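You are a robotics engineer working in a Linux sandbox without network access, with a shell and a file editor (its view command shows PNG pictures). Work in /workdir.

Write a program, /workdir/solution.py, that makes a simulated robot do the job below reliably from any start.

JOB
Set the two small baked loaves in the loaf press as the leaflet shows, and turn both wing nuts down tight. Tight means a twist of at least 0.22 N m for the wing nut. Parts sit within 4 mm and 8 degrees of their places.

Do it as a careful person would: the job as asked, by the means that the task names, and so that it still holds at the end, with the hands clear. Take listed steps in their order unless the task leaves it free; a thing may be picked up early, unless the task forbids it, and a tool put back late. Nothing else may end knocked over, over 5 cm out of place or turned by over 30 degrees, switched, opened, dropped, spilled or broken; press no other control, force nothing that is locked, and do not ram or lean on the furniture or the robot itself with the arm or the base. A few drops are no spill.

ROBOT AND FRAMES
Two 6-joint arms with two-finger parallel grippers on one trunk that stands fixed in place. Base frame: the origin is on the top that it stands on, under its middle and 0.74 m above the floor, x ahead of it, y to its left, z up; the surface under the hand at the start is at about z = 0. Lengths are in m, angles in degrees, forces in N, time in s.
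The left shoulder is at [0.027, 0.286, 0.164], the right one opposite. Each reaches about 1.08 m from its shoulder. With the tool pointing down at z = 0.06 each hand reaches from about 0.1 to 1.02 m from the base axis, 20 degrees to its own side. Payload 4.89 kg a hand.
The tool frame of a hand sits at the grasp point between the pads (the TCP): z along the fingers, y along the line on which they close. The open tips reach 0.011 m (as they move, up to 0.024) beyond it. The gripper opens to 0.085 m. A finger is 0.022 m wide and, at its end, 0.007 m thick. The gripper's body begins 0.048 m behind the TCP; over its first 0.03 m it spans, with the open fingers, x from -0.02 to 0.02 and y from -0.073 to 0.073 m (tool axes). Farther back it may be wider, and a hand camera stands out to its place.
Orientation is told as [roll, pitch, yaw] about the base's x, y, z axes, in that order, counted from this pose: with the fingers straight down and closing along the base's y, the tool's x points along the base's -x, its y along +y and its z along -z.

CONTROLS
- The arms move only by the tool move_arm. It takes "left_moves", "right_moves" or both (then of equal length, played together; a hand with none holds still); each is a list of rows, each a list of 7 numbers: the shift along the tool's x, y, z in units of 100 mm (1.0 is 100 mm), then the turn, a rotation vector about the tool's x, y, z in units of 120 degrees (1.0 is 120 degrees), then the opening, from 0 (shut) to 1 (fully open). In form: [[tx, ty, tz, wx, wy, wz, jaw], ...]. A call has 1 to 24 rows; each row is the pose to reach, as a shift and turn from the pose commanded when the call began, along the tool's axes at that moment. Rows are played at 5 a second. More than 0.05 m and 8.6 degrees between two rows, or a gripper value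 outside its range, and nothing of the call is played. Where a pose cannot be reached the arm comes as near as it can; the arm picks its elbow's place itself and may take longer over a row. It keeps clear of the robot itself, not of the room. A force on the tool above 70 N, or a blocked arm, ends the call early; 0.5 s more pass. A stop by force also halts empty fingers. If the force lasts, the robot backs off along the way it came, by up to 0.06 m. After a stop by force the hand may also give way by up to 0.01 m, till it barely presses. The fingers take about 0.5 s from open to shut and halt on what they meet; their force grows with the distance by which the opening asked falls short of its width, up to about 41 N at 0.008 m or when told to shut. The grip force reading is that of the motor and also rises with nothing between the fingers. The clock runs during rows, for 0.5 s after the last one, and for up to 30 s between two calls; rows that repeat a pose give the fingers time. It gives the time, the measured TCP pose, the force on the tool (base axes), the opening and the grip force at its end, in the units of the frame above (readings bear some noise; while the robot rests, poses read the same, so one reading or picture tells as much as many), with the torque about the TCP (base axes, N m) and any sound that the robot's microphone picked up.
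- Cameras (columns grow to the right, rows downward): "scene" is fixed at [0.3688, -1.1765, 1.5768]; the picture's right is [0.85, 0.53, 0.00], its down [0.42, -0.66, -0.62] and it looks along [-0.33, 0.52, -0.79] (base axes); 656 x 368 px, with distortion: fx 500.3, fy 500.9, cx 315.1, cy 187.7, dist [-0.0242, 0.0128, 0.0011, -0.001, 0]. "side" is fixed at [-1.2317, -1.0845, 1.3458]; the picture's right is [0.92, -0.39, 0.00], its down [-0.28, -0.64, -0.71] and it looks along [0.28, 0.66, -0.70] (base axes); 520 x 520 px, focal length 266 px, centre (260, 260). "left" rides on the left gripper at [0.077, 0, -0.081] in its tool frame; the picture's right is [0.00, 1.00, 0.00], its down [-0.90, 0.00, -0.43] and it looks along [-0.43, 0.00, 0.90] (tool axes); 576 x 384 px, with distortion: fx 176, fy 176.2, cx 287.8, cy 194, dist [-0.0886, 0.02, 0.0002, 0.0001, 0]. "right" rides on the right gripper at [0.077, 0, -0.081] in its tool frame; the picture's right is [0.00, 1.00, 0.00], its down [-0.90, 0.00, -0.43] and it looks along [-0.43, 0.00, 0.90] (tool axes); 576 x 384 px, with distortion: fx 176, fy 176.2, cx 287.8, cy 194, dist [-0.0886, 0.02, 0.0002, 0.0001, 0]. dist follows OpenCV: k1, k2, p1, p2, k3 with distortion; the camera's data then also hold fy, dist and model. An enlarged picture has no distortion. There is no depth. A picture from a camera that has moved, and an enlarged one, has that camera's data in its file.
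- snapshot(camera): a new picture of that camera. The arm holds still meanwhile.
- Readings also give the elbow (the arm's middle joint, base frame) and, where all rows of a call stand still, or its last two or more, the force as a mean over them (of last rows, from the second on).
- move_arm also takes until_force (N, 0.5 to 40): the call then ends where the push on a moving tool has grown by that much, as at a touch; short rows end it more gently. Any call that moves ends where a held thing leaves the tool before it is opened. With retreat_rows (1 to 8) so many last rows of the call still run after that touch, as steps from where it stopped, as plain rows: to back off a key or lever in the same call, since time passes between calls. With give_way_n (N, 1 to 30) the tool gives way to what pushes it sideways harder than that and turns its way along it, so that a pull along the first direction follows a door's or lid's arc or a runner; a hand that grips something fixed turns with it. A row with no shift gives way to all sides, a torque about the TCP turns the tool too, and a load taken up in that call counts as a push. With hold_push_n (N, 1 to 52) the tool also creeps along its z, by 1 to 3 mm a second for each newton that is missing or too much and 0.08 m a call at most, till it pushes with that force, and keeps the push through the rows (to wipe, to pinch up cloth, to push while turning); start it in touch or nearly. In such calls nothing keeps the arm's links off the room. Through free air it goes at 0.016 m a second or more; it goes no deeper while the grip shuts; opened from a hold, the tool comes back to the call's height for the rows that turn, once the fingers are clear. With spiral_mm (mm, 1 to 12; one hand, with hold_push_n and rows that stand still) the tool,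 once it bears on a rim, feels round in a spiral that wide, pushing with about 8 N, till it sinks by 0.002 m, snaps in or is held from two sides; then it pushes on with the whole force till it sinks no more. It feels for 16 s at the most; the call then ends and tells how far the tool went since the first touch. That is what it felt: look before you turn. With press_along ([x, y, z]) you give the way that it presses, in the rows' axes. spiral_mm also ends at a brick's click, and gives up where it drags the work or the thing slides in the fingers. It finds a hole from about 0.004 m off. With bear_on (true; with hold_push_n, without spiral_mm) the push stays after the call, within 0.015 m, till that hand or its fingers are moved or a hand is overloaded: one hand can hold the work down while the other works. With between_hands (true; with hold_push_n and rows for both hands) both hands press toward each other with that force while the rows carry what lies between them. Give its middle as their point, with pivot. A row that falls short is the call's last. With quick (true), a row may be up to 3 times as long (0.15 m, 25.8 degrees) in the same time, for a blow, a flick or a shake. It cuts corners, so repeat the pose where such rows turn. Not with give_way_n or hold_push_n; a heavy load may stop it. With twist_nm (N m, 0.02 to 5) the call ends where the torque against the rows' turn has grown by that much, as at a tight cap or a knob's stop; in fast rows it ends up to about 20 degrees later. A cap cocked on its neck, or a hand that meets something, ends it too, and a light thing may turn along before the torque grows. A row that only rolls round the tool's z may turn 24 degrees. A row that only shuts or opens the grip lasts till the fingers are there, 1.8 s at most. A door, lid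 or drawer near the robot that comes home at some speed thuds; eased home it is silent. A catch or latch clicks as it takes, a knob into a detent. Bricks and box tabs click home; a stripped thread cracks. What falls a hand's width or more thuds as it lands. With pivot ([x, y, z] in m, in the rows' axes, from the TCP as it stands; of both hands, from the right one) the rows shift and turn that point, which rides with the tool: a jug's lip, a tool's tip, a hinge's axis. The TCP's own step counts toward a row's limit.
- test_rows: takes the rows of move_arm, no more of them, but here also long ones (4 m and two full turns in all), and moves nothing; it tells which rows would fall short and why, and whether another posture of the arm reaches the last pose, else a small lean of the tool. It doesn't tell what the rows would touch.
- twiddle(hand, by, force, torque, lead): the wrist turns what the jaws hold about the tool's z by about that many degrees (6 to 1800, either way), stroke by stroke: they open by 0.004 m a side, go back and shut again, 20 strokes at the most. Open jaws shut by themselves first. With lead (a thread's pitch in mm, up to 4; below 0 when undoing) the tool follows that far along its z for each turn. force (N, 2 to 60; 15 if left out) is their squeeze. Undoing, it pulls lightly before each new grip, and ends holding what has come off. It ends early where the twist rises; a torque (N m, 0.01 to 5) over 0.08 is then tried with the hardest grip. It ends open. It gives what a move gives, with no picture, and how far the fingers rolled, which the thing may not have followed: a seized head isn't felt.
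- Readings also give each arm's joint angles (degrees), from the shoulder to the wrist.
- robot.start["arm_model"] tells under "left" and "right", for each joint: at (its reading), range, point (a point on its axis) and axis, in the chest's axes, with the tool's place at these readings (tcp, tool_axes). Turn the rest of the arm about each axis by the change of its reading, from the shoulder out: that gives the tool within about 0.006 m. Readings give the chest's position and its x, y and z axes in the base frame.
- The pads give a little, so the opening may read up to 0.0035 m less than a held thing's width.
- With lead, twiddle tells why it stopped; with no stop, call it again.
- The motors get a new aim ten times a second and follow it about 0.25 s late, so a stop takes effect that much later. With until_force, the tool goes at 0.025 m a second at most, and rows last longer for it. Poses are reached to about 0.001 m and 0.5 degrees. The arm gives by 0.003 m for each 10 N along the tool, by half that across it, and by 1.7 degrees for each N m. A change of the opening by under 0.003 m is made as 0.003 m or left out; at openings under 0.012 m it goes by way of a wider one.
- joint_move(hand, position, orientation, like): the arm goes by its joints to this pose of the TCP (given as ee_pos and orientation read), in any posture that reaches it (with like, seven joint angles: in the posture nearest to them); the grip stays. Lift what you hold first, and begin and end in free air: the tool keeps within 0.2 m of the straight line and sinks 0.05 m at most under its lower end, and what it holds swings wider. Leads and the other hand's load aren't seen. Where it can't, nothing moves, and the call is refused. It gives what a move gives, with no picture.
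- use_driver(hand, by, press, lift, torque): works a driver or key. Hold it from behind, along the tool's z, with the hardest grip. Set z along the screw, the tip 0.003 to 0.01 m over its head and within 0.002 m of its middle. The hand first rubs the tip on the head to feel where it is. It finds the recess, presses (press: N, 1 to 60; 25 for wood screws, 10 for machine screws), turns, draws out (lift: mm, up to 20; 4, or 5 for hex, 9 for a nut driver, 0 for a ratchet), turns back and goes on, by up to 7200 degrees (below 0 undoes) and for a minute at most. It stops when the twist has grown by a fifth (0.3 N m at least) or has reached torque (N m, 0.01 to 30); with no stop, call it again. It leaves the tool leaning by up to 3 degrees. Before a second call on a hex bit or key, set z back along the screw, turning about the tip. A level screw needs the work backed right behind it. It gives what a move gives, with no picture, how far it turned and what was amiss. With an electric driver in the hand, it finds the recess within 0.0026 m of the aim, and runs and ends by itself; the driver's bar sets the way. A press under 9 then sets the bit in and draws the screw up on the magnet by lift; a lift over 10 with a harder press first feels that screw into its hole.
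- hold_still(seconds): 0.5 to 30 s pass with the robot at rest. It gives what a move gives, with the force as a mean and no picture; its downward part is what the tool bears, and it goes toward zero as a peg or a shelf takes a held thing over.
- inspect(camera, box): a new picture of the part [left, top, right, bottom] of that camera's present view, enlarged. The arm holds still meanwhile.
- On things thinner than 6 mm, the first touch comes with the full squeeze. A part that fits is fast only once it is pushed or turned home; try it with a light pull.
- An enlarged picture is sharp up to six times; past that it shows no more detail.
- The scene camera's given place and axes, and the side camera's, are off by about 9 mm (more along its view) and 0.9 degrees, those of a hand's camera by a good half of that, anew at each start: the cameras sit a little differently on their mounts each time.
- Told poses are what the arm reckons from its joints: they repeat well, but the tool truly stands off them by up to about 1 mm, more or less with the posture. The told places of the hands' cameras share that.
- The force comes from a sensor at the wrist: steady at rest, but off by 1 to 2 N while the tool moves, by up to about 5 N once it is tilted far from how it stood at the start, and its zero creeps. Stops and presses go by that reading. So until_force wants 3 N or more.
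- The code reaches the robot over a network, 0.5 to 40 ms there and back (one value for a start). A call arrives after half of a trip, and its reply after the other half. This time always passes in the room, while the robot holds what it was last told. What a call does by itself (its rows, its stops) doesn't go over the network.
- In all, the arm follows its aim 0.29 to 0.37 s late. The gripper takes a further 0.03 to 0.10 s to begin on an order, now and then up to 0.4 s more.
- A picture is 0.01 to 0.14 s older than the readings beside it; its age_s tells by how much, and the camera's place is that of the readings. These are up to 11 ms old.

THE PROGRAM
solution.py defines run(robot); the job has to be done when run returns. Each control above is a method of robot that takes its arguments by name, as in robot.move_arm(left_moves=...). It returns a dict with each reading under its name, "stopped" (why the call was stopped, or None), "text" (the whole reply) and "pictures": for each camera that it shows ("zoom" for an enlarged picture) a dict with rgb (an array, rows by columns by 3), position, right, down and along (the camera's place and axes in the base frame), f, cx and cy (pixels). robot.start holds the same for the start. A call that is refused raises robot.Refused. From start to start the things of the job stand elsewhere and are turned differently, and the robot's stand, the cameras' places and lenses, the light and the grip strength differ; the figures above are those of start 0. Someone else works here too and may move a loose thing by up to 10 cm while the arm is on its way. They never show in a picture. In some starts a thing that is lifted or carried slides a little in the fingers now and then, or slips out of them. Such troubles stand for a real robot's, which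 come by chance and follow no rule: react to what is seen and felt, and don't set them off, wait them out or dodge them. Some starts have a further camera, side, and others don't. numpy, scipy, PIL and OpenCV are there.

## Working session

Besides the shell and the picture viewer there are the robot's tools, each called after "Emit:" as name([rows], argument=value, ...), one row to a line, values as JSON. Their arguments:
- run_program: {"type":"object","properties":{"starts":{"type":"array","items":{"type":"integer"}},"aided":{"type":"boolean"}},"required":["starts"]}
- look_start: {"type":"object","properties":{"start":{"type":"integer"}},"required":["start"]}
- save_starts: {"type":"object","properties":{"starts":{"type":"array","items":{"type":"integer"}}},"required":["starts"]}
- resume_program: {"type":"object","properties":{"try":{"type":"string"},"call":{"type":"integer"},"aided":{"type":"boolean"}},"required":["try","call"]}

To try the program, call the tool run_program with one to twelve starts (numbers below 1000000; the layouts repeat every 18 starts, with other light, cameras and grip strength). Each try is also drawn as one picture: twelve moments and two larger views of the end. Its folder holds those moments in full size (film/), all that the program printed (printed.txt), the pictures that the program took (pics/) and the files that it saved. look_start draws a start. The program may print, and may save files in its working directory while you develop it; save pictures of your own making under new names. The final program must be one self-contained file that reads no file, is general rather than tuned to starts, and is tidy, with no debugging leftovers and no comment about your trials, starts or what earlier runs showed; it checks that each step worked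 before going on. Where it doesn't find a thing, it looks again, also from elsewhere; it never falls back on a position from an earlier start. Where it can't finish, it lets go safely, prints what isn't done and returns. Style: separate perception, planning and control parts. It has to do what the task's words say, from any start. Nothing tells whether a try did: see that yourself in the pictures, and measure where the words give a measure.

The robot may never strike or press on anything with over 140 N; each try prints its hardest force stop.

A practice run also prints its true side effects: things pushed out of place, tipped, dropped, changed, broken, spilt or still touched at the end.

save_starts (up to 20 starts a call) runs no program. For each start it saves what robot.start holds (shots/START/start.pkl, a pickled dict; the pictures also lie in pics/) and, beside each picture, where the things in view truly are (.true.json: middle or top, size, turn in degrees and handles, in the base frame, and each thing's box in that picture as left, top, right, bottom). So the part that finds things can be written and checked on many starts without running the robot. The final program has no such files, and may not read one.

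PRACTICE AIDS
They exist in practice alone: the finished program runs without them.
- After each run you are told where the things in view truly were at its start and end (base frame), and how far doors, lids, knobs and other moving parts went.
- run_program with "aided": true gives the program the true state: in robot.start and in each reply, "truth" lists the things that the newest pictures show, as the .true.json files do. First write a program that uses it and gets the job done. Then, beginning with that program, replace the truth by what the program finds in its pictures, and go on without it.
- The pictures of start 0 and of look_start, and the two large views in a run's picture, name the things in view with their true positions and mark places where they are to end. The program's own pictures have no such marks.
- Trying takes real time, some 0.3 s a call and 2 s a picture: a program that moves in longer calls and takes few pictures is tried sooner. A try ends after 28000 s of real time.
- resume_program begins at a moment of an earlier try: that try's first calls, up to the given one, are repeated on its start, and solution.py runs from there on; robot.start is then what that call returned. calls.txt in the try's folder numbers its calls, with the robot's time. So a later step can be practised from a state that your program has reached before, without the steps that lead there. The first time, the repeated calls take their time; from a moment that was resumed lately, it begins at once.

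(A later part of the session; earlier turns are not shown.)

Emit:
run_program(starts=[142,160,162,163,164,165,166,167,168,169,170,171], aided=true)

```text
start 142: the program ran to its end; ended at 1302 s after 920 calls; force stops 0; side effects: none; picture: runs/037_start142/film.png
truly, at the start (base frame, m): press base middle [0.225, 0.046, 0.08], turned -114.0 degrees; press bar middle [0.397, 0.045, 0.019], turned -90.0 degrees; press mould middle [0.487, 0.347, 0.039], turned -88.0 degrees; small baked loaf middle [0.38, -0.195, 0.032], turned -87.0 degrees; pressing plate middle [0.473, -0.11, 0.027], turned -90.0 degrees; wooden spacer middle [0.221, 0.275, 0.027], turned 52.0 degrees; black washer middle [0.47, 0.185, 0.022], turned -90.0 degrees; press mould middle [0.361, 0.359, 0.039], turned -165.0 degrees; small baked loaf middle [0.223, -0.234, 0.032], turned -55.0 degrees; pressing plate middle [0.545, -0.296, 0.021], turned 45.0 degrees; wooden spacer middle [0.194, 0.366, 0.015], turned 22.0 degrees; black washer middle [0.47, 0.13, 0.022], turned -90.0 degrees; wing nut middle [0.479, 0.078, 0.021], turned 83.0 degrees; wing nut middle [0.47, -0.011, 0.023], turned -90.0 degrees; loaf press leaflet middle [0.625, 0.045, 0.133], turned -90.0 degrees; green board middle [0.365, 0.045, 0.013], turned -90.0 degrees
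truly, at the end (base frame, m): press base middle [0.271, 0.049, 0.08], turned -98.0 degrees; press bar middle [0.271, 0.048, 0.119], turned -98.0 degrees; press mould middle [0.263, -0.003, 0.057], turned 81.0 degrees; small baked loaf middle [0.279, 0.101, 0.054], turned -98.0 degrees; pressing plate middle [0.263, -0.003, 0.088], turned -99.0 degrees; black washer middle [0.289, 0.173, 0.128], turned -103.0 degrees; press mould middle [0.278, 0.1, 0.057], turned 82.0 degrees; small baked loaf middle [0.262, -0.004, 0.054], turned 81.0 degrees; pressing plate middle [0.278, 0.098, 0.088], turned 82.0 degrees; wooden spacer middle [0.262, -0.004, 0.097], turned 12.0 degrees; black washer middle [0.253, -0.074, 0.128], turned -104.0 degrees; wing nut middle [0.252, -0.075, 0.141], turned -91.0 degrees; wing nut middle [0.289, 0.173, 0.141], turned -157.0 degrees
Setback: a wing nut is not yet tight.
The loaves are in the press, and both wing nuts are tight.

start 160: the program ran to its end; ended at 1200 s after 819 calls; force stops 0; side effects: none; picture: runs/037_start160/film.png
truly, at the start (base frame, m): press base middle [0.225, 0.046, 0.08], turned -114.0 degrees; press bar middle [0.397, 0.045, 0.019], turned -90.0 degrees; press mould middle [0.487, 0.347, 0.039], turned -88.0 degrees; small baked loaf middle [0.38, -0.195, 0.032], turned -87.0 degrees; pressing plate middle [0.473, -0.11, 0.027], turned -90.0 degrees; wooden spacer middle [0.221, 0.275, 0.027], turned 51.0 degrees; black washer middle [0.47, 0.185, 0.022], turned -90.0 degrees; press mould middle [0.361, 0.359, 0.039], turned -165.0 degrees; small baked loaf middle [0.223, -0.234, 0.032], turned -55.0 degrees; pressing plate middle [0.545, -0.296, 0.021], turned 45.0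 degrees; wooden spacer middle [0.194, 0.366, 0.015], turned 21.0 degrees; black washer middle [0.47, 0.13, 0.022], turned -90.0 degrees; wing nut middle [0.479, 0.078, 0.021], turned 83.0 degrees; wing nut middle [0.47, -0.011, 0.023], turned -90.0 degrees; loaf press leaflet middle [0.625, 0.045, 0.133], turned -90.0 degrees
truly, at the end (base frame, m): press base middle [0.268, 0.046, 0.08], turned -98.0 degrees; press bar middle [0.268, 0.047, 0.119], turned -98.0 degrees; press mould middle [0.26, -0.006, 0.057], turned 82.0 degrees; small baked loaf middle [0.275, 0.097, 0.054], turned -98.0 degrees; pressing plate middle [0.261, -0.006, 0.088], turned -97.0 degrees; wooden spacer middle [0.274, 0.096, 0.097], turned 63.0 degrees; black washer middle [0.284, 0.17, 0.128], turned -106.0 degrees; press mould middle [0.275, 0.097, 0.057], turned 82.0 degrees; small baked loaf middle [0.26, -0.006, 0.054], turned 82.0 degrees; pressing plate middle [0.274, 0.096, 0.088], turned 82.0 degrees; wooden spacer middle [0.261, -0.006, 0.097], turned 19.0 degrees; black washer middle [0.251, -0.077, 0.128], turned -114.0 degrees; wing nut middle [0.251, -0.077, 0.141], turned -177.0 degrees; wing nut middle [0.284, 0.17, 0.141], turned -153.0 degrees
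The loaves are in the press, and both wing nuts are tight.

start 162: the program ran to its end; ended at 1303 s after 934 calls; force stops 0; side effects: none; picture: runs/037_start162/film.png
truly, at the start (base frame, m): press base middle [0.202, 0.012, 0.078], turned -99.0 degrees; press bar middle [0.397, 0.045, 0.019], turned -90.0 degrees; press mould middle [0.463, 0.392, 0.038], turned -85.0 degrees; small baked loaf middle [0.38, -0.195, 0.032], turned -87.0 degrees; pressing plate middle [0.461, -0.141, 0.027], turned -105.0 degrees; wooden spacer middle [0.215, 0.211, 0.027], turned 89.0 degrees; black washer middle [0.47, 0.185, 0.022], turned -90.0 degrees; press mould middle [0.401, 0.278, 0.039], turned 159.0 degrees; small baked loaf middle [0.272, -0.256, 0.032], turned 41.0 degrees; pressing plate middle [0.441, -0.301, 0.025], turned -53.0 degrees; wooden spacer middle [0.237, 0.354, 0.027], turned 123.0 degrees; black washer middle [0.47, 0.13, 0.022], turned -90.0 degrees; wing nut middle [0.47, 0.065, 0.023], turned -90.0 degrees; wing nut middle [0.439, 0.044, 0.02], turned -88.0 degrees; loaf press leaflet middle [0.626, 0.037, 0.133], turned -90.0 degrees; green board middle [0.365, 0.045, 0.013], turned -90.0 degrees
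truly, at the end (base frame, m): press base middle [0.25, 0.016, 0.08], turned -90.0 degrees; press bar middle [0.251, 0.017, 0.119], turned -90.0 degrees; press mould middle [0.25, -0.036, 0.057], turned 89.0 degrees; small baked loaf middle [0.248, -0.035, 0.054], turned 87.0 degrees; pressing plate middle [0.25, -0.036, 0.088], turned -90.0 degrees; wooden spacer middle [0.251, 0.067, 0.097], turned 68.0 degrees; black washer middle [0.251, 0.141, 0.128], turned -108.0 degrees; press mould middle [0.251, 0.067, 0.057], turned 90.0 degrees; small baked loaf middle [0.251, 0.068, 0.054], turned 90.0 degrees; pressing plate middle [0.251, 0.067, 0.089], turned 90.0 degrees; wooden spacer middle [0.251, -0.036, 0.097], turned 137.0 degrees; black washer middle [0.249, -0.108, 0.128], turned -139.0 degrees; wing nut middle [0.251, 0.141, 0.141], turned -150.0 degrees; wing nut middle [0.249, -0.109, 0.141], turned 167.0 degrees
Setback: a bar is not between the fingers.
The loaves are in the press, and both wing nuts are tight.

start 163: the program ran to its end; ended at 2438 s after 1557 calls; force stops 0; side effects: none; picture: runs/037_start163/film.png
truly, at the start (base frame, m): press base middle [0.218, 0.041, 0.078], turned -178.0 degrees; press bar middle [0.397, 0.045, 0.019], turned -90.0 degrees; press mould middle [0.49, 0.323, 0.039], turned -78.0 degrees; small baked loaf middle [0.373, -0.275, 0.032], turned -38.0 degrees; pressing plate middle [0.473, -0.11, 0.027], turned -90.0 degrees; wooden spacer middle [0.309, 0.405, 0.015], turned -107.0 degrees; black washer middle [0.47, 0.185, 0.022], turned -90.0 degrees; press mould middle [0.382, 0.362, 0.039], turned 86.0 degrees; small baked loaf middle [0.182, -0.108, 0.02], turned 94.0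 degrees; pressing plate middle [0.492, -0.262, 0.027], turned 144.0 degrees; wooden spacer middle [0.193, 0.347, 0.015], turned 116.0 degrees; black washer middle [0.47, 0.13, 0.022], turned -90.0 degrees; wing nut middle [0.334, -0.165, 0.021], turned 89.0 degrees; wing nut middle [0.378, -0.175, 0.021], turned 34.0 degrees; loaf press leaflet middle [0.625, 0.045, 0.133], turned -90.0 degrees; green board middle [0.365, 0.045, 0.013], turned -90.0 degrees
truly, at the end (base frame, m): press base middle [0.271, 0.045, 0.08], turned 97.0 degrees; press bar middle [0.271, 0.045, 0.119], turned -83.0 degrees; press mould middle [0.265, 0.096, 0.057], turned -83.0 degrees; small baked loaf middle [0.279, -0.007, 0.054], turned -83.0 degrees; pressing plate middle [0.265, 0.096, 0.088], turned -83.0 degrees; wooden spacer middle [0.265, 0.096, 0.097], turned -169.0 degrees; black washer middle [0.255, 0.169, 0.128], turned -106.0 degrees; press mould middle [0.278, -0.007, 0.057], turned -83.0 degrees; small baked loaf middle [0.266, 0.098, 0.054], turned -82.0 degrees; pressing plate middle [0.277, -0.007, 0.089], turned -83.0 degrees; black washer middle [0.287, -0.079, 0.128], turned -120.0 degrees; wing nut middle [0.287, -0.079, 0.148], turned 127.0 degrees; wing nut middle [0.339, -0.003, 0.025], turned -171.0 degrees
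Setback: a mould is not where it was.
Setback: a wing nut is not between the fingers.
Setback: a wing nut is not between the fingers.
Setback: a wing nut is not between the fingers.
Setback: no hand can take a wing nut where it lies.
Setback: no hand can take a wing nut where it lies.
Setback: no hand can take a wing nut where it lies.
Setback: no hand can take a wing nut where it lies.
Setback: no hand can take a wing nut where it lies.
Setback: no hand can take a wing nut where it lies.
Setback: no hand can take a wing nut where it lies.
Setback: no hand can take a wing nut where it lies.
Setback: no hand can take a wing nut where it lies.
Setback: no hand can take a wing nut where it lies.
Setback: no hand can take a wing nut where it lies.
Setback: no hand can take a wing nut where it lies.
Setback: no hand can take a wing nut where it lies.
Setback: no hand can take a wing nut where it lies.
Setback: no hand can take a wing nut where it lies.
Setback: no hand can take a wing nut where it lies.
Setback: no hand can take a wing nut where it lies.
Setback: no hand can take a wing nut where it lies.
Setback: no hand can take a wing nut where it lies.
Setback: no hand can take a wing nut where it lies.
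Not done, because it has been tried too often: the wing nuts, running the wing nuts down, tightening the wing nuts.

start 164: the program ran to its end; ended at 1363 s after 933 calls; force stops 0; side effects: none; picture: runs/037_start164/film.png
truly, at the start (base frame, m): press base middle [0.245, 0.095, 0.08], turned -90.0 degrees; press bar middle [0.347, 0.095, 0.019], turned -90.0 degrees; press mould middle [0.415, 0.34, 0.039], turned -92.0 degrees; small baked loaf middle [0.33, -0.268, 0.027], turned 136.0 degrees; pressing plate middle [0.423, -0.06, 0.027], turned -90.0 degrees; wooden spacer middle [0.256, 0.296, 0.027], turned -90.0 degrees; black washer middle [0.42, 0.235, 0.022], turned -90.0 degrees; press mould middle [0.32, 0.34, 0.039], turned -88.0 degrees; small baked loaf middle [0.131, -0.025, 0.02], turned 85.0 degrees; pressing plate middle [0.457, -0.204, 0.027], turned 70.0 degrees; wooden spacer middle [0.161, 0.299, 0.027], turned -81.0 degrees; black washer middle [0.42, 0.18, 0.022], turned -90.0 degrees; wing nut middle [0.346, -0.089, 0.021], turned 97.0 degrees; wing nut middle [0.418, 0.08, 0.021], turned -35.0 degrees; loaf press leaflet middle [0.575, 0.095, 0.133], turned -90.0 degrees; green board middle [0.315, 0.095, 0.013], turned -90.0 degrees
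truly, at the end (base frame, m): press base middle [0.245, 0.095, 0.08], turned -90.0 degrees; press bar middle [0.245, 0.094, 0.119], turned -90.0 degrees; press mould middle [0.247, 0.043, 0.057], turned 90.0 degrees; small baked loaf middle [0.248, 0.044, 0.054], turned 88.0 degrees; pressing plate middle [0.245, 0.146, 0.089], turned -90.0 degrees; wooden spacer middle [0.246, 0.146, 0.097], turned -157.0 degrees; black washer middle [0.245, 0.219, 0.128], turned -92.0 degrees; press mould middle [0.245, 0.147, 0.057], turned 90.0 degrees; small baked loaf middle [0.247, 0.149, 0.054], turned -90.0 degrees; pressing plate middle [0.246, 0.043, 0.089], turned 90.0 degrees; black washer middle [0.246, -0.03, 0.128], turned -108.0 degrees; wing nut middle [0.245, 0.22, 0.141], turned 37.0 degrees; wing nut middle [0.246, -0.03, 0.141], turned -173.0 degrees
Setback: a wing nut is not between the fingers.
Setback: a wing nut is not between the fingers.
The loaves are in the press, and both wing nuts are tight.

start 165: the program ran to its end; ended at 1362 s after 900 calls; force stops 0; side effects: none; picture: runs/037_start165/film.png
truly, at the start (base frame, m): press base middle [0.192, 0.018, 0.077], turned -80.0 degrees; press bar middle [0.397, 0.045, 0.019], turned -90.0 degrees; press mould middle [0.477, 0.372, 0.039], turned -2.0 degrees; small baked loaf middle [0.38, -0.195, 0.032], turned -87.0 degrees; pressing plate middle [0.473, -0.11, 0.027], turned -90.0 degrees; wooden spacer middle [0.192, 0.235, 0.015], turned -66.0 degrees; black washer middle [0.47, 0.185, 0.022], turned -90.0 degrees; press mould middle [0.425, 0.281, 0.039], turned 15.0 degrees; small baked loaf middle [0.198, -0.184, 0.029], turned -158.0 degrees; pressing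 plate middle [0.453, -0.309, 0.024], turned -117.0 degrees; wooden spacer middle [0.18, 0.354, 0.015], turned -85.0 degrees; black washer middle [0.47, 0.13, 0.022], turned -90.0 degrees; wing nut middle [0.449, 0.063, 0.021], turned 104.0 degrees; wing nut middle [0.493, -0.038, 0.021], turned 137.0 degrees; loaf press leaflet middle [0.625, 0.045, 0.133], turned -90.0 degrees; green board middle [0.365, 0.045, 0.013], turned -90.0 degrees
truly, at the end (base frame, m): press base middle [0.25, 0.035, 0.08], turned -90.0 degrees; press bar middle [0.251, 0.035, 0.119], turned -90.0 degrees; press mould middle [0.252, 0.086, 0.057], turned -90.0 degrees; small baked loaf middle [0.25, -0.019, 0.054], turned 91.0 degrees; pressing plate middle [0.252, 0.085, 0.088], turned -90.0 degrees; wooden spacer middle [0.249, -0.019, 0.097], turned -69.0 degrees; black washer middle [0.252, 0.16, 0.128], turned -82.0 degrees; press mould middle [0.25, -0.017, 0.057], turned -90.0 degrees; small baked loaf middle [0.253, 0.088, 0.054], turned 89.0 degrees; pressing plate middle [0.249, -0.018, 0.088], turned -90.0 degrees; wooden spacer middle [0.253, 0.085, 0.097], turned -127.0 degrees; black washer middle [0.25, -0.089, 0.128], turned -138.0 degrees; wing nut middle [0.251, 0.16, 0.141], turned -148.0 degrees; wing nut middle [0.249, -0.09, 0.141], turned -73.0 degrees
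Setback: a wing nut is not between the fingers.
The loaves are in the press, and both wing nuts are tight.

start 166: the program ran to its end; ended at 1294 s after 923 calls; force stops 0; side effects: none; picture: runs/037_start166/film.png
truly, at the start (base frame, m): press base middle [0.252, -0.033, 0.08], turned -101.0 degrees; press bar middle [0.397, -0.005, 0.019], turned -90.0 degrees; press mould middle [0.503, 0.307, 0.039], turned 170.0 degrees; small baked loaf middle [0.498, -0.287, 0.032], turned -166.0 degrees; pressing plate middle [0.47, -0.085, 0.027], turned 71.0 degrees; wooden spacer middle [0.25, 0.31, 0.027], turned 110.0 degrees; black washer middle [0.47, 0.135, 0.022], turned -90.0 degrees; press mould middle [0.365, 0.267, 0.039], turned 86.0 degrees; small baked loaf middle [0.213, -0.288, 0.032], turned -72.0 degrees; pressing plate middle [0.4, -0.35, 0.026], turned 73.0 degrees; wooden spacer middle [0.192, 0.304, 0.02], turned 141.0 degrees; black washer middle [0.47, 0.08, 0.022], turned -90.0 degrees; wing nut middle [0.321, 0.161, 0.02], turned 43.0 degrees; wing nut middle [0.36, -0.041, 0.02], turned 90.0 degrees; loaf press leaflet middle [0.625, -0.005, 0.133], turned -90.0 degrees; green board middle [0.365, -0.005, 0.013], turned -90.0 degrees
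truly, at the end (base frame, m): press base middle [0.253, -0.032, 0.08], turned -101.0 degrees; press bar middle [0.253, -0.032, 0.119], turned -101.0 degrees; press mould middle [0.263, 0.019, 0.057], turned 78.0 degrees; small baked loaf middle [0.245, -0.084, 0.054], turned -102.0 degrees; pressing plate middle [0.245, -0.083, 0.088], turned 79.0 degrees; wooden spacer middle [0.264, 0.019, 0.097], turned 104.0 degrees; black washer middle [0.278, 0.09, 0.128], turned -111.0 degrees; press mould middle [0.243, -0.083, 0.057], turned 79.0 degrees; small baked loaf middle [0.263, 0.019, 0.054], turned -102.0 degrees; pressing plate middle [0.264, 0.019, 0.088], turned -101.0 degrees; wooden spacer middle [0.245, -0.083, 0.097], turned 166.0 degrees; black washer middle [0.229, -0.154, 0.128], turned -115.0 degrees; wing nut middle [0.278, 0.091, 0.141], turned 15.0 degrees; wing nut middle [0.228, -0.154, 0.141], turned -87.0 degrees
Setback: a mould is not where it was.
Setback: a spacer is not where it was.
The loaves are in the press, and both wing nuts are tight.

start 167: the program ran to its end; ended at 1258 s after 866 calls; force stops 0; side effects: none; picture: runs/037_start167/film.png
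truly, at the start (base frame, m): press base middle [0.237, 0.091, 0.08], turned -90.0 degrees; press bar middle [0.338, 0.092, 0.019], turned -90.0 degrees; press mould middle [0.478, 0.376, 0.035], turned -82.0 degrees; small baked loaf middle [0.316, -0.206, 0.032], turned 128.0 degrees; pressing plate middle [0.415, -0.063, 0.027], turned -90.0 degrees; wooden spacer middle [0.176, 0.465, 0.015], turned 7.0 degrees; black washer middle [0.411, 0.232, 0.022], turned -90.0 degrees; press mould middle [0.307, 0.409, 0.039], turned 47.0 degrees; small baked loaf middle [0.197, -0.159, 0.032], turned 127.0 degrees; pressing plate middle [0.47, -0.21, 0.025], turned 147.0 degrees; wooden spacer middle [0.134, 0.308, 0.015], turned 10.0 degrees; black washer middle [0.411, 0.177, 0.022], turned -90.0 degrees; wing nut middle [0.411, 0.112, 0.023], turned -90.0 degrees; wing nut middle [0.329, -0.084, 0.021], turned -65.0 degrees; loaf press leaflet middle [0.575, 0.095, 0.133], turned -90.0 degrees
truly, at the end (base frame, m): press base middle [0.236, 0.093, 0.08], turned -90.0 degrees; press bar middle [0.236, 0.092, 0.119], turned -90.0 degrees; press mould middle [0.237, 0.041, 0.057], turned 90.0 degrees; small baked loaf middle [0.235, 0.145, 0.054], turned 91.0 degrees; pressing plate middle [0.237, 0.04, 0.089], turned -91.0 degrees; wooden spacer middle [0.237, 0.041, 0.097], turned -83.0 degrees; black washer middle [0.237, 0.217, 0.128], turned -100.0 degrees; press mould middle [0.236, 0.144, 0.057], turned -90.0 degrees; pressing plate middle [0.237, 0.143, 0.088], turned -90.0 degrees; wooden spacer middle [0.238, 0.144, 0.097], turned 7.0 degrees; black washer middle [0.237, -0.031, 0.128], turned -128.0 degrees; wing nut middle [0.236, 0.218, 0.141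], turned -148.0 degrees; wing nut middle [0.236, -0.032, 0.141], turned -79.0 degrees
Setback: a loaf is not where it was.
The loaves are in the press, and both wing nuts are tight.

start 168: the program ran to its end; ended at 1246 s after 865 calls; force stops 0; side effects: none; picture: runs/037_start168/film.png
truly, at the start (base frame, m): press base middle [0.295, 0.045, 0.08], turned -90.0 degrees; press bar middle [0.397, 0.045, 0.019], turned -90.0 degrees; press mould middle [0.47, 0.332, 0.039], turned 147.0 degrees; small baked loaf middle [0.38, -0.195, 0.032], turned -87.0 degrees; pressing plate middle [0.473, -0.11, 0.027], turned -90.0 degrees; wooden spacer middle [0.191, 0.239, 0.02], turned 174.0 degrees; black washer middle [0.47, 0.185, 0.022], turned -90.0 degrees; press mould middle [0.34, 0.332, 0.039], turned 142.0 degrees; small baked loaf middle [0.241, -0.162, 0.032], turned -149.0 degrees; pressing plate middle [0.541, -0.252, 0.023], turned -40.0 degrees; wooden spacer middle [0.172, 0.323, 0.015], turned -92.0 degrees; black washer middle [0.47, 0.13, 0.022], turned -90.0 degrees; wing nut middle [0.458, 0.045, 0.02], turned 28.0 degrees; wing nut middle [0.336, 0.244, 0.02], turned 164.0 degrees; loaf press leaflet middle [0.625, 0.045, 0.133], turned -90.0 degrees; green board middle [0.365, 0.045, 0.013], turned -90.0 degrees
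truly, at the end (base frame, m): press base middle [0.296, 0.043, 0.08], turned -90.0 degrees; press bar middle [0.296, 0.042, 0.119], turned -90.0 degrees; press mould middle [0.296, -0.009, 0.057], turned 90.0 degrees; small baked loaf middle [0.296, -0.008, 0.054], turned -90.0 degrees; pressing plate middle [0.296, 0.095, 0.089], turned -90.0 degrees; wooden spacer middle [0.296, 0.095, 0.097], turned 168.0 degrees; black washer middle [0.296, 0.167, 0.128], turned -112.0 degrees; press mould middle [0.296, 0.095, 0.057], turned 90.0 degrees; small baked loaf middle [0.297, 0.097, 0.054], turned -90.0 degrees; pressing plate middle [0.297, -0.01, 0.088], turned 90.0 degrees; black washer middle [0.296, -0.082, 0.128], turned -118.0 degrees; wing nut middle [0.296, -0.082, 0.141], turned -164.0 degrees; wing nut middle [0.296, 0.168, 0.141], turned -158.0 degrees
Setback: a spacer is not where it was.
The loaves are in the press, and both wing nuts are tight.

start 169: the program ran to its end; ended at 1098 s after 763 calls; force stops 0; side effects: none; picture: runs/037_start169/film.png
truly, at the start (base frame, m): press base middle [0.195, -0.005, 0.08], turned -90.0 degrees; press bar middle [0.297, -0.005, 0.019], turned -90.0 degrees; press mould middle [0.406, 0.327, 0.039], turned 90.0 degrees; small baked loaf middle [0.35, -0.326, 0.032], turned 64.0 degrees; pressing plate middle [0.373, -0.16, 0.027], turned -90.0 degrees; wooden spacer middle [0.152, 0.334, 0.027], turned -136.0 degrees; black washer middle [0.37, 0.135, 0.022], turned -90.0 degrees; press mould middle [0.258, 0.228, 0.039], turned -66.0 degrees; small baked loaf middle [0.145, -0.243, 0.032], turned 137.0 degrees; pressing plate middle [0.462, -0.289, 0.021], turned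 -144.0 degrees; wooden spacer middle [0.093, 0.092, 0.02], turned -85.0 degrees; black washer middle [0.37, 0.08, 0.022], turned -90.0 degrees; wing nut middle [0.37, 0.015, 0.023], turned -90.0 degrees; wing nut middle [0.37, -0.061, 0.023], turned -90.0 degrees; loaf press leaflet middle [0.525, -0.005, 0.133], turned -90.0 degrees; green board middle [0.265, -0.005, 0.013], turned -90.0 degrees
truly, at the end (base frame, m): press base middle [0.195, -0.001, 0.08], turned -90.0 degrees; press bar middle [0.195, -0.002, 0.119], turned -90.0 degrees; press mould middle [0.196, 0.05, 0.057], turned -90.0 degrees; small baked loaf middle [0.196, 0.05, 0.054], turned 89.0 degrees; pressing plate middle [0.196, 0.049, 0.088], turned -90.0 degrees; black washer middle [0.195, 0.123, 0.128], turned -116.0 degrees; press mould middle [0.195, -0.053, 0.057], turned -91.0 degrees; small baked loaf middle [0.196, -0.055, 0.054], turned 89.0 degrees; pressing plate middle [0.195, -0.053, 0.088], turned -90.0 degrees; wooden spacer middle [0.196, 0.048, 0.097], turned -8.0 degrees; black washer middle [0.196, -0.126, 0.128], turned -133.0 degrees; wing nut middle [0.195, 0.124, 0.141], turned -174.0 degrees; wing nut middle [0.195, -0.126, 0.141], turned -82.0 degrees
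The loaves are in the press, and both wing nuts are tight.

start 170: the program ran to its end; ended at 1295 s after 934 calls; force stops 0; side effects: none; picture: runs/037_start170/film.png
truly, at the start (base frame, m): press base middle [0.187, -0.057, 0.077], turned -113.0 degrees; press bar middle [0.397, -0.055, 0.019], turned -90.0 degrees; press mould middle [0.483, 0.228, 0.039], turned 91.0 degrees; small baked loaf middle [0.38, -0.295, 0.032], turned -87.0 degrees; pressing plate middle [0.473, -0.21, 0.027], turned -90.0 degrees; wooden spacer middle [0.177, 0.294, 0.015], turned 53.0 degrees; black washer middle [0.47, 0.085, 0.022], turned -90.0 degrees; press mould middle [0.37, 0.19, 0.039], turned -88.0 degrees; small baked loaf middle [0.25, -0.368, 0.032], turned 66.0 degrees; pressing plate middle [0.497, -0.363, 0.027], turned 52.0 degrees; wooden spacer middle [0.242, 0.209, 0.027], turned 123.0 degrees; black washer middle [0.47, 0.03, 0.022], turned -90.0 degrees; wing nut middle [0.47, -0.035, 0.023], turned -90.0 degrees; wing nut middle [0.473, -0.093, 0.021], turned 83.0 degrees; loaf press leaflet middle [0.625, -0.055, 0.133], turned -90.0 degrees; green board middle [0.365, -0.055, 0.013], turned -90.0 degrees
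truly, at the end (base frame, m): press base middle [0.247, -0.07, 0.08], turned -89.0 degrees; press bar middle [0.247, -0.07, 0.119], turned -88.0 degrees; press mould middle [0.248, -0.121, 0.057], turned 91.0 degrees; small baked loaf middle [0.247, -0.017, 0.054], turned -90.0 degrees; pressing plate middle [0.246, -0.018, 0.088], turned -88.0 degrees; wooden spacer middle [0.249, -0.12, 0.097], turned 98.0 degrees; black washer middle [0.244, 0.055, 0.128], turned -115.0 degrees; press mould middle [0.245, -0.018, 0.057], turned -89.0 degrees; small baked loaf middle [0.249, -0.121, 0.054], turned 91.0 degrees; pressing plate middle [0.249, -0.121, 0.088], turned 91.0 degrees; wooden spacer middle [0.247, -0.018, 0.097], turned 102.0 degrees; black washer middle [0.249, -0.194, 0.128], turned -115.0 degrees; wing nut middle [0.249, -0.195, 0.141], turned -109.0 degrees; wing nut middle [0.244, 0.055, 0.141], turned -72.0 degrees
Setback: the grip is too weak to lift a base.
Setback: the fingers met something on the way to a mould.
Setback: a mould is not where it was.
The loaves are in the press, and both wing nuts are tight.

start 171: the program ran to its end; ended at 1407 s after 1082 calls; force stops 0; side effects: none; picture: runs/037_start171/film.png
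truly, at the start (base frame, m): press base middle [0.295, 0.045, 0.08], turned -90.0 degrees; press bar middle [0.397, 0.045, 0.019], turned -90.0 degrees; press mould middle [0.466, 0.357, 0.039], turned 66.0 degrees; small baked loaf middle [0.399, -0.228, 0.032], turned 80.0 degrees; pressing plate middle [0.47, -0.093, 0.027], turned 84.0 degrees; wooden spacer middle [0.218, 0.373, 0.027], turned 93.0 degrees; black washer middle [0.47, 0.185, 0.022], turned -90.0 degrees; press mould middle [0.339, 0.34, 0.039], turned -143.0 degrees; small baked loaf middle [0.18, -0.071, 0.02], turned 83.0 degrees; pressing plate middle [0.527, -0.253, 0.025], turned 13.0 degrees; wooden spacer middle [0.168, 0.274, 0.015], turned -102.0 degrees; black washer middle [0.47, 0.13, 0.022], turned -90.0 degrees; wing nut middle [0.47, 0.065, 0.023], turned -90.0 degrees; wing nut middle [0.464, 0.009, 0.021], turned 85.0 degrees; loaf press leaflet middle [0.629, 0.036, 0.133], turned -90.0 degrees; green board middle [0.365, 0.045, 0.013], turned -90.0 degrees
truly, at the end (base frame, m): press base middle [0.294, 0.046, 0.08], turned -90.0 degrees; press bar middle [0.295, 0.046, 0.119], turned -90.0 degrees; press mould middle [0.295, -0.006, 0.057], turned -90.0 degrees; small baked loaf middle [0.296, -0.005, 0.054], turned 90.0 degrees; pressing plate middle [0.296, 0.098, 0.089], turned 91.0 degrees; wooden spacer middle [0.296, 0.098, 0.097], turned -141.0 degrees; black washer middle [0.294, 0.17, 0.128], turned -105.0 degrees; press mould middle [0.295, 0.097, 0.057], turned 90.0 degrees; small baked loaf middle [0.295, 0.096, 0.054], turned 89.0 degrees; pressing plate middle [0.296, -0.007, 0.088], turned 90.0 degrees; wooden spacer middle [0.297, -0.007, 0.097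], turned -157.0 degrees; black washer middle [0.294, -0.079, 0.128], turned -119.0 degrees; wing nut middle [0.294, 0.171, 0.141], turned -149.0 degrees; wing nut middle [0.294, -0.079, 0.141], turned 91.0 degrees
Setback: a mould is not between the fingers.
Setback: a loaf is not between the fingers.
Setback: a wing nut is not where it was.
Setback: a wing nut does not come down on its washer.
The loaves are in the press, and both wing nuts are tight.
```

```bash
cd /workdir && grep -n "PICK wing nut" runs/037_start163/notes.txt | head; awk '/PICK wing nut/{f=1} f' runs/037_start163/notes.txt | cut -c1-190 | grep -v "^ *$" | sed -n 1,150p
```

```text
207:  665 #549 PICK wing nut right [ 333.8 -165.3   20.9] cost 0.0+0.4+2.6 tilt 0/64 STAGE
223:  731 #616 PICK wing nut right [ 324.8 -253.4   22.7] cost 0.0+0.0+0.1 tilt 0/0 
239:  773 #647 PICK wing nut right [ 378.2 -174.9   20.4] cost 0.0+0.1+2.6 tilt 0/64 STAGE
254:  855 #714 PICK wing nut right [ 387.2 -199.    22.4] cost 0.0+0.0+0.3 tilt 0/0 
  665 #549 PICK wing nut right [ 333.8 -165.3   20.9] cost 0.0+0.4+2.6 tilt 0/64 STAGE
  670 #553   fit refit wing nut 0.75 seen1.00 d [ -0.2   2.6  -0.  -18.2   1.    1.2] err[-0.4 -0.5  0.7] yaw0.9 tilt89.8/90
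  675 #555   feel False left [-0.4 -0.5 -0.3] dF [-0.1 -0.2  0. ]
  676 #557   fit refit wing nut 0.74 seen1.00 d [-0.1 -0.   0.   0.2  0.5 -0.3] err[-0.5 -0.6  0.6] yaw0.8 tilt90.3/90
  676 #557   fit refit wing nut 0.75 seen1.00 d [ 0.1  0.   0.  -0.2  0.2  0.1] err[-0.5 -0.5  0.6] yaw1.0 tilt90.5/90
  683 #562   held gap 41.4 N 30.3 F [-0.1 -0.1 -0.6]
  692 #567   fit _measure_hold wing nut 0.81 seen0.96 d [ 0.4  0.2  0.3 -0.  -0.  -0.7] err[0.4 0.5 1.2] yaw-1.2 tilt26.5/26
  692 #567   in hand d [ 0.   0.2 -0.5 -0.7 -0.   0.3]
  695 #570   fit _measure_hold wing nut 0.80 seen0.96 d [ 0.1  0.   0.2 -0.  -0.  -0. ] err[0.3 0.5 1.1] yaw-1.3 tilt26.1/26
  695 #570   in hand d [ 0.2  0.  -0.2 -0.  -0.   0. ]
  698 #572   feel True left [ 0.2 -0.1  2.1] dF [-0.3 -0.1 -0.3]
  698 #572 >>> Setback: a wing nut is not between the fingers.
  702 #575 SEARCH wing nut [ 300.3 -245.6   26. ]
  712 #591   fit misses wing nut 0.60 seen1.00 d [  2.    1.5  -1.1 -10.7   9.7   0.2] err[-0.9 -0.4 -0.1] yaw-0.4 tilt89.6/90
  712 #591   EXAMINE [ 324.8 -253.9   22.5] err[-0.2 -0.9 -0.5] yaw0.2 tilt0.0/0
  731 #615   found [ 324.8 -253.4   22.7] err[-0.2 -0.4 -0.3] yaw0.1 tilt0.1/0
  731 #616 PICK wing nut right [ 324.8 -253.4   22.7] cost 0.0+0.0+0.1 tilt 0/0 
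  746 #620   fit refit wing nut 0.83 seen1.00 d [-0.4  0.2  0.  -0.   0.   0.3] err[-0.6 -0.2 -0.3] yaw0.3 tilt0.0/0
  751 #622   feel False left [-0.2 -0.2  0.2] dF [-0.1  0.2  0. ]
  752 #624   fit refit wing nut 0.85 seen1.00 d [-0.1  0.1  0.  -0.   0.   0.1] err[-0.7 -0.1 -0.3] yaw0.4 tilt0.0/0
  752 #624   fit refit wing nut 0.84 seen1.00 d [-0.  -0.1  0.1 -0.   0.  -0.1] err[-0.7 -0.2 -0.1] yaw0.4 tilt0.0/0
  758 #629   held gap 42.2 N 29.8 F [-0.3  0.1 -0.7]
  762 #636   fit measure_base base 0.62 seen0.45 d [-0.4  1.  -0.7 -0.  -0.   0.2] err[-0.6  0.8 -0. ] yaw0.5 tilt0.0/0
  762 #637   fit _measure_hold wing nut 0.85 seen0.93 d [ 0.   0.6  0.1 -0.   0.   0.2] err[-1.1  0.7  0. ] yaw0.4 tilt0.2/0
  762 #637   in hand d [-0.4  0.4 -0.1 -0.   0.  -0.2]
  762 #637   fit measure_host base 0.68 seen0.26 d [-0.  -0.   0.1 -0.  -0.  -0.1] err[-0.6  0.8  0.1] yaw0.4 tilt0.0/0
  765 #640   fit _measure_hold wing nut 0.85 seen0.93 d [-0.1 -0.1  0.1 -0.   0.  -0. ] err[-0.8  0.5 -0.2] yaw0.4 tilt0.2/0
  765 #640   in hand d [ 0.1 -0.  -0.1  0.   0.   0. ]
  765 #640   fit measure_host base 0.65 seen0.17 d [ 0.3 -0.2  0.1 -0.  -0.  -0. ] err[-0.3  0.6  0.1] yaw0.4 tilt0.0/0
  770 #642   feel True left [ 0.1 -0.3  1.1] dF [0.1 0.  0.2]
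  773 #646   fit finds_seated wing nut 0.82 seen1.00 d [ 0.1 -0.2  0.5 -0.   0.   0. ] err[-0.1  0.5 -0.3] yaw0.4 tilt0.0/0
  773 #646   likeness 1.00
  773 #647 PICK wing nut right [ 378.2 -174.9   20.4] cost 0.0+0.1+2.6 tilt 0/64 STAGE
  798 #651   fit refit wing nut 0.65 seen1.00 d [ 2.   2.2 -0.6 -6.   5.8 -2.1] err[-1.2  0.   0.1] yaw-2.4 tilt91.0/90
  803 #653   feel False left [-0.1 -0.5  0.5] dF [-0.3  0.4  0.4]
  804 #655   fit refit wing nut 0.82 seen1.00 d [-0.4 -0.3  0.  -3.9  5.8  2.2] err[-1.3 -0.1  0.1] yaw-0.2 tilt90.9/90
  804 #655   fit refit wing nut 0.81 seen1.00 d [-0.   0.  -0.  -0.5  0.6  0.6] err[-1.2 -0.   0.1] yaw0.3 tilt90.8/90
  809 #660   held gap 41.4 N 29.8 F [-0.4 -0.3 -0.4]
  817 #665   fit _measure_hold wing nut 0.75 seen0.96 d [ 0.4  0.8  0.3  0.  -0.  -0.5] err[ 0.   0.9 -0.1] yaw-0.4 tilt26.8/26
  817 #665   in hand d [-0.1  0.3 -0.8 -0.5 -0.   0.2]
  820 #668   fit _measure_hold wing nut 0.79 seen0.96 d [ 0.1  0.1  0.2  0.  -0.  -0.2] err[0.  1.5 0.6] yaw-1.2 tilt26.2/26
  820 #668   in hand d [ 0.2  0.  -0.2 -0.2 -0.   0.1]
  823 #670   feel True left [ 0.2 -0.2  1.7] dF [0.  0.2 0.1]
  823 #670 >>> Setback: a wing nut is not between the fingers.
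  826 #673 SEARCH wing nut [ 370.2 -215.9   25.7]
  836 #689   EXAMINE [ 387.2 -199.1   22.5] err[-0.8 -0.1 -0.5] yaw0.6 tilt0.0/0
  855 #713   found [ 387.2 -199.    22.4] err[-0.8  0.  -0.6] yaw0.5 tilt0.0/0
  855 #714 PICK wing nut right [ 387.2 -199.    22.4] cost 0.0+0.0+0.3 tilt 0/0 
  874 #719   fit refit wing nut 0.68 seen1.00 d [0.4 0.2 0.  0.  0.  0. ] err[-0.3  0.3 -0.6] yaw0.6 tilt0.0/0
  878 #721   feel False left [ 0.2 -0.1 -0.1] dF [0.  0.2 0.1]
  879 #723   fit refit wing nut 0.76 seen1.00 d [-0.2  0.1  0.1  0.   0.   0.1] err[-0.6  0.4 -0.6] yaw0.7 tilt0.0/0
  879 #723   fit refit wing nut 0.71 seen1.00 d [ 0.1 -0.1 -0.   0.   0.  -0. ] err[-0.4  0.3 -0.6] yaw0.6 tilt0.0/0
  886 #728   held gap 42.2 N 30.8 F [-0.1 -0.1 -0.6]
  890 #731 >>> Setback: a wing nut is not between the fingers.
  894 #734 REFRESH
  920 #771   fit misses base 0.51 seen0.26 d [-0.2 -1.1  0.5 -0.   0.   0. ] err[-0.5 -0.5  0.7] yaw0.4 tilt0.1/0
  920 #771   lost []
  920 #771 >>> Setback: no hand can take a wing nut where it lies.
  952 #773 SEARCH wing nut [338.5  -3.1  25.1]
  962 #789   fit misses base 0.60 seen0.22 d [-0.3 -1.2 -0.  -0.   0.   0. ] err[-0.5 -0.6  0.1] yaw0.4 tilt0.1/0
  962 #789   EXAMINE [338.5  -3.1  24.6] err[-0.5 -0.1 -0.4] yaw0.3 tilt89.4/90
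 1009 #813   found [338.5  -2.9  25.3] err[-0.5  0.1  0.3] yaw0.6 tilt90.0/90
 1009 #813 >>> Setback: no hand can take a wing nut where it lies.
 1042 #816 SEARCH wing nut [338.5  -2.9  25.3]
 1050 #832   fit misses base 0.59 seen0.22 d [-0.2 -1.2 -0.  -0.   0.   0.1] err[-0.4 -0.6  0.1] yaw0.5 tilt0.1/0
 1050 #832   EXAMINE [338.4  -3.   25.1] err[-0.6 -0.   0.1] yaw0.0 tilt89.4/90
 1097 #856   found [338.4  -2.5  24.8] err[-0.6  0.5 -0.2] yaw0.4 tilt89.5/90
 1097 #856 >>> Setback: no hand can take a wing nut where it lies.
 1130 #859 REFRESH
 1156 #896   fit misses base 0.55 seen0.32 d [-0.  -1.1  0.2  0.   0.   0. ] err[-0.3 -0.5  0.4] yaw0.4 tilt0.0/0
 1156 #896   lost []
 1156 #896 >>> Setback: no hand can take a wing nut where it lies.
 1188 #898 SEARCH wing nut [338.7  -3.1  25. ]
 1198 #914   fit misses base 0.59 seen0.22 d [-0.2 -1.2  0.  -0.   0.   0. ] err[-0.5 -0.7  0.1] yaw0.4 tilt0.0/0
 1198 #914   EXAMINE [338.4  -3.   25.1] err[-0.6 -0.   0.1] yaw0.0 tilt89.4/90
 1244 #938   found [338.4  -2.7  25.1] err[-0.6  0.3  0.1] yaw0.6 tilt90.0/90
 1244 #938 >>> Setback: no hand can take a wing nut where it lies.
 1278 #941 SEARCH wing nut [338.4  -2.7  25.1]
 1285 #957   fit misses base 0.58 seen0.22 d [-0.3 -1.1  0.  -0.   0.   0.1] err[-0.6 -0.6  0.1] yaw0.5 tilt0.1/0
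 1285 #957   EXAMINE [338.5  -3.3  24.5] err[-0.5 -0.3 -0.5] yaw-0.2 tilt88.0/90
 1330 #981   found [338.4  -2.7  25.1] err[-0.6  0.3  0.1] yaw0.5 tilt89.5/90
 1330 #981 >>> Setback: no hand can take a wing nut where it lies.
 1364 #984 REFRESH
 1390 #1021   fit misses base 0.55 seen0.36 d [ 0.1 -1.1  0.2 -0.   0.  -0. ] err[-0.2 -0.6  0.4] yaw0.4 tilt0.1/0
 1390 #1021   lost []
 1390 #1021 >>> Setback: no hand can take a wing nut where it lies.
 1422 #1023 SEARCH wing nut [338.7  -3.2  24.7]
 1432 #1039   fit misses base 0.59 seen0.22 d [-0.2 -1.1  0.  -0.   0.   0.1] err[-0.5 -0.6  0.2] yaw0.5 tilt0.1/0
 1432 #1039   EXAMINE [338.4  -2.9  25.3] err[-0.6  0.1  0.3] yaw0.1 tilt89.5/90
 1477 #1063   found [338.4  -2.7  25.3] err[-0.6  0.3  0.3] yaw0.5 tilt89.8/90
 1477 #1063 >>> Setback: no hand can take a wing nut where it lies.
 1510 #1065 SEARCH wing nut [338.4  -2.7  25.3]
 1517 #1081   fit misses base 0.59 seen0.22 d [-0.3 -1.1  0.  -0.   0.   0.1] err[-0.6 -0.5  0.1] yaw0.5 tilt0.1/0
 1517 #1081   EXAMINE [338.4  -2.9  24.8] err[-0.6  0.1 -0.2] yaw0.1 tilt89.5/90
 1562 #1105   found [338.4  -2.7  25.2] err[-0.6  0.3  0.2] yaw0.5 tilt89.8/90
 1562 #1105 >>> Setback: no hand can take a wing nut where it lies.
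 1594 #1107 REFRESH
 1622 #1144   fit misses base 0.53 seen0.35 d [-0.1 -1.1  0.5 -0.   0.  -0.1] err[-0.4 -0.5  0.6] yaw0.3 tilt0.1/0
 1622 #1144   lost []
 1622 #1144 >>> Setback: no hand can take a wing nut where it lies.
 1652 #1145 SEARCH wing nut [338.7  -3.2  25.2]
 1663 #1161   fit misses base 0.60 seen0.22 d [-0.4 -1.1  0.  -0.   0.   0.1] err[-0.6 -0.6  0.2] yaw0.5 tilt0.1/0
 1663 #1161   EXAMINE [338.4  -2.9  24.8] err[-0.6  0.1 -0.2] yaw0.2 tilt89.4/90
 1708 #1185   found [338.4  -2.6  25.1] err[-0.6  0.4  0.1] yaw0.5 tilt89.9/90
 1708 #1185 >>> Setback: no hand can take a wing nut where it lies.
 1740 #1187 SEARCH wing nut [338.4  -2.6  25.1]
 1748 #1203   fit misses base 0.58 seen0.22 d [-0.1 -1.2  0.1 -0.   0.   0.1] err[-0.4 -0.7  0.2] yaw0.5 tilt0.1/0
 1748 #1203   EXAMINE [338.5  -2.9  25.7] err[-0.5  0.1  0.7] yaw0.2 tilt90.0/90
 1793 #1227   found [338.5  -2.6  25.2] err[-0.5  0.4  0.2] yaw0.6 tilt89.7/90
 1793 #1227 >>> Setback: no hand can take a wing nut where it lies.
 1825 #1229 REFRESH
 1851 #1266   fit misses base 0.54 seen0.36 d [ 0.  -1.2  0.3 -0.   0.  -0. ] err[-0.3 -0.7  0.5] yaw0.4 tilt0.0/0
 1851 #1266   lost []
 1851 #1266 >>> Setback: no hand can take a wing nut where it lies.
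 1882 #1267 SEARCH wing nut [338.8  -3.2  25. ]
 1892 #1283   fit misses base 0.59 seen0.22 d [-0.3 -1.2  0.1 -0.   0.   0.1] err[-0.6 -0.7  0.2] yaw0.5 tilt0.1/0
 1892 #1283   EXAMINE [338.5  -3.   24.5] err[-0.5 -0.  -0.5] yaw0.2 tilt89.7/90
 1936 #1307   found [338.4  -2.5  25. ] err[-0.6  0.5 -0. ] yaw0.6 tilt89.7/90
 1936 #1307 >>> Setback: no hand can take a wing nut where it lies.
 1969 #1309 SEARCH wing nut [338.4  -2.5  25. ]
 1976 #1325   fit misses base 0.59 seen0.22 d [-0.4 -1.1 -0.  -0.   0.   0.1] err[-0.7 -0.5  0.1] yaw0.5 tilt0.1/0
 1976 #1325   EXAMINE [338.4  -2.9  24.4] err[-0.6  0.1 -0.6] yaw0.3 tilt89.7/90
 2022 #1349   found [338.5  -2.7  25.1] err[-0.5  0.3  0.1] yaw0.5 tilt89.8/90
 2022 #1349 >>> Setback: no hand can take a wing nut where it lies.
 2054 #1351 REFRESH
 2080 #1388   fit misses base 0.54 seen0.37 d [ 0.1 -1.1  0.3 -0.   0.   0. ] err[-0.1 -0.5  0.5] yaw0.4 tilt0.1/0
 2080 #1388   lost []
 2080 #1388 >>> Setback: no hand can take a wing nut where it lies.
 2112 #1389 SEARCH wing nut [338.7  -3.2  24.9]
 2122 #1405   fit misses base 0.59 seen0.22 d [-0.2 -1.3  0.  -0.   0.   0.1] err[-0.5 -0.7  0.1] yaw0.5 tilt0.1/0
 2122 #1405   EXAMINE [338.4  -3.1  25.1] err[-0.6 -0.1  0.1] yaw0.1 tilt89.3/90
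 2167 #1429   found [338.5  -2.6  25.2] err[-0.5  0.4  0.2] yaw0.6 tilt90.0/90
 2167 #1429 >>> Setback: no hand can take a wing nut where it lies.
 2199 #1431 SEARCH wing nut [338.5  -2.6  25.2]
 2207 #1447   fit misses base 0.58 seen0.22 d [-0.3 -1.4 -0.  -0.   0.   0.1] err[-0.6 -0.8  0.1] yaw0.5 tilt0.1/0
 2207 #1447   EXAMINE [338.5  -3.2  24.4] err[-0.5 -0.2 -0.6] yaw0.5 tilt89.7/90
 2251 #1471   found [338.3  -2.5  25. ] err[-0.7  0.5  0. ] yaw0.4 tilt89.7/90
 2251 #1471 >>> Setback: no hand can take a wing nut where it lies.
 2284 #1473 REFRESH
 2311 #1510   fit misses base 0.54 seen0.35 d [-0.1 -1.1  0.5 -0.   0.   0. ] err[-0.4 -0.5  0.6] yaw0.4 tilt0.1/0
 2311 #1510   lost []
 2311 #1510 >>> Setback: no hand can take a wing nut where it lies.
 2342 #1511 SEARCH wing nut [338.5  -3.1  24.8]
 2352 #1527   fit misses base 0.58 seen0.22 d [-0.4 -1.3 -0.  -0.   0.   0.1] err[-0.7 -0.7  0.1] yaw0.5 tilt0.1/0
 2352 #1527   EXAMINE [338.6  -3.2  23.5] err[-0.4 -0.2 -1.5] yaw0.4 tilt89.6/90
 2397 #1551   found [338.5  -2.7  25. ] err[-0.5  0.3  0. ] yaw0.5 tilt89.9/90
 2397 #1551 >>> Setback: no hand can take a wing nut where it lies.
 2397 #1551 >>> Not done, because it has been tried too often: the wing nuts, running the wing nuts down, tightening the wing nuts.
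 2438 #1558 END real 4495
```

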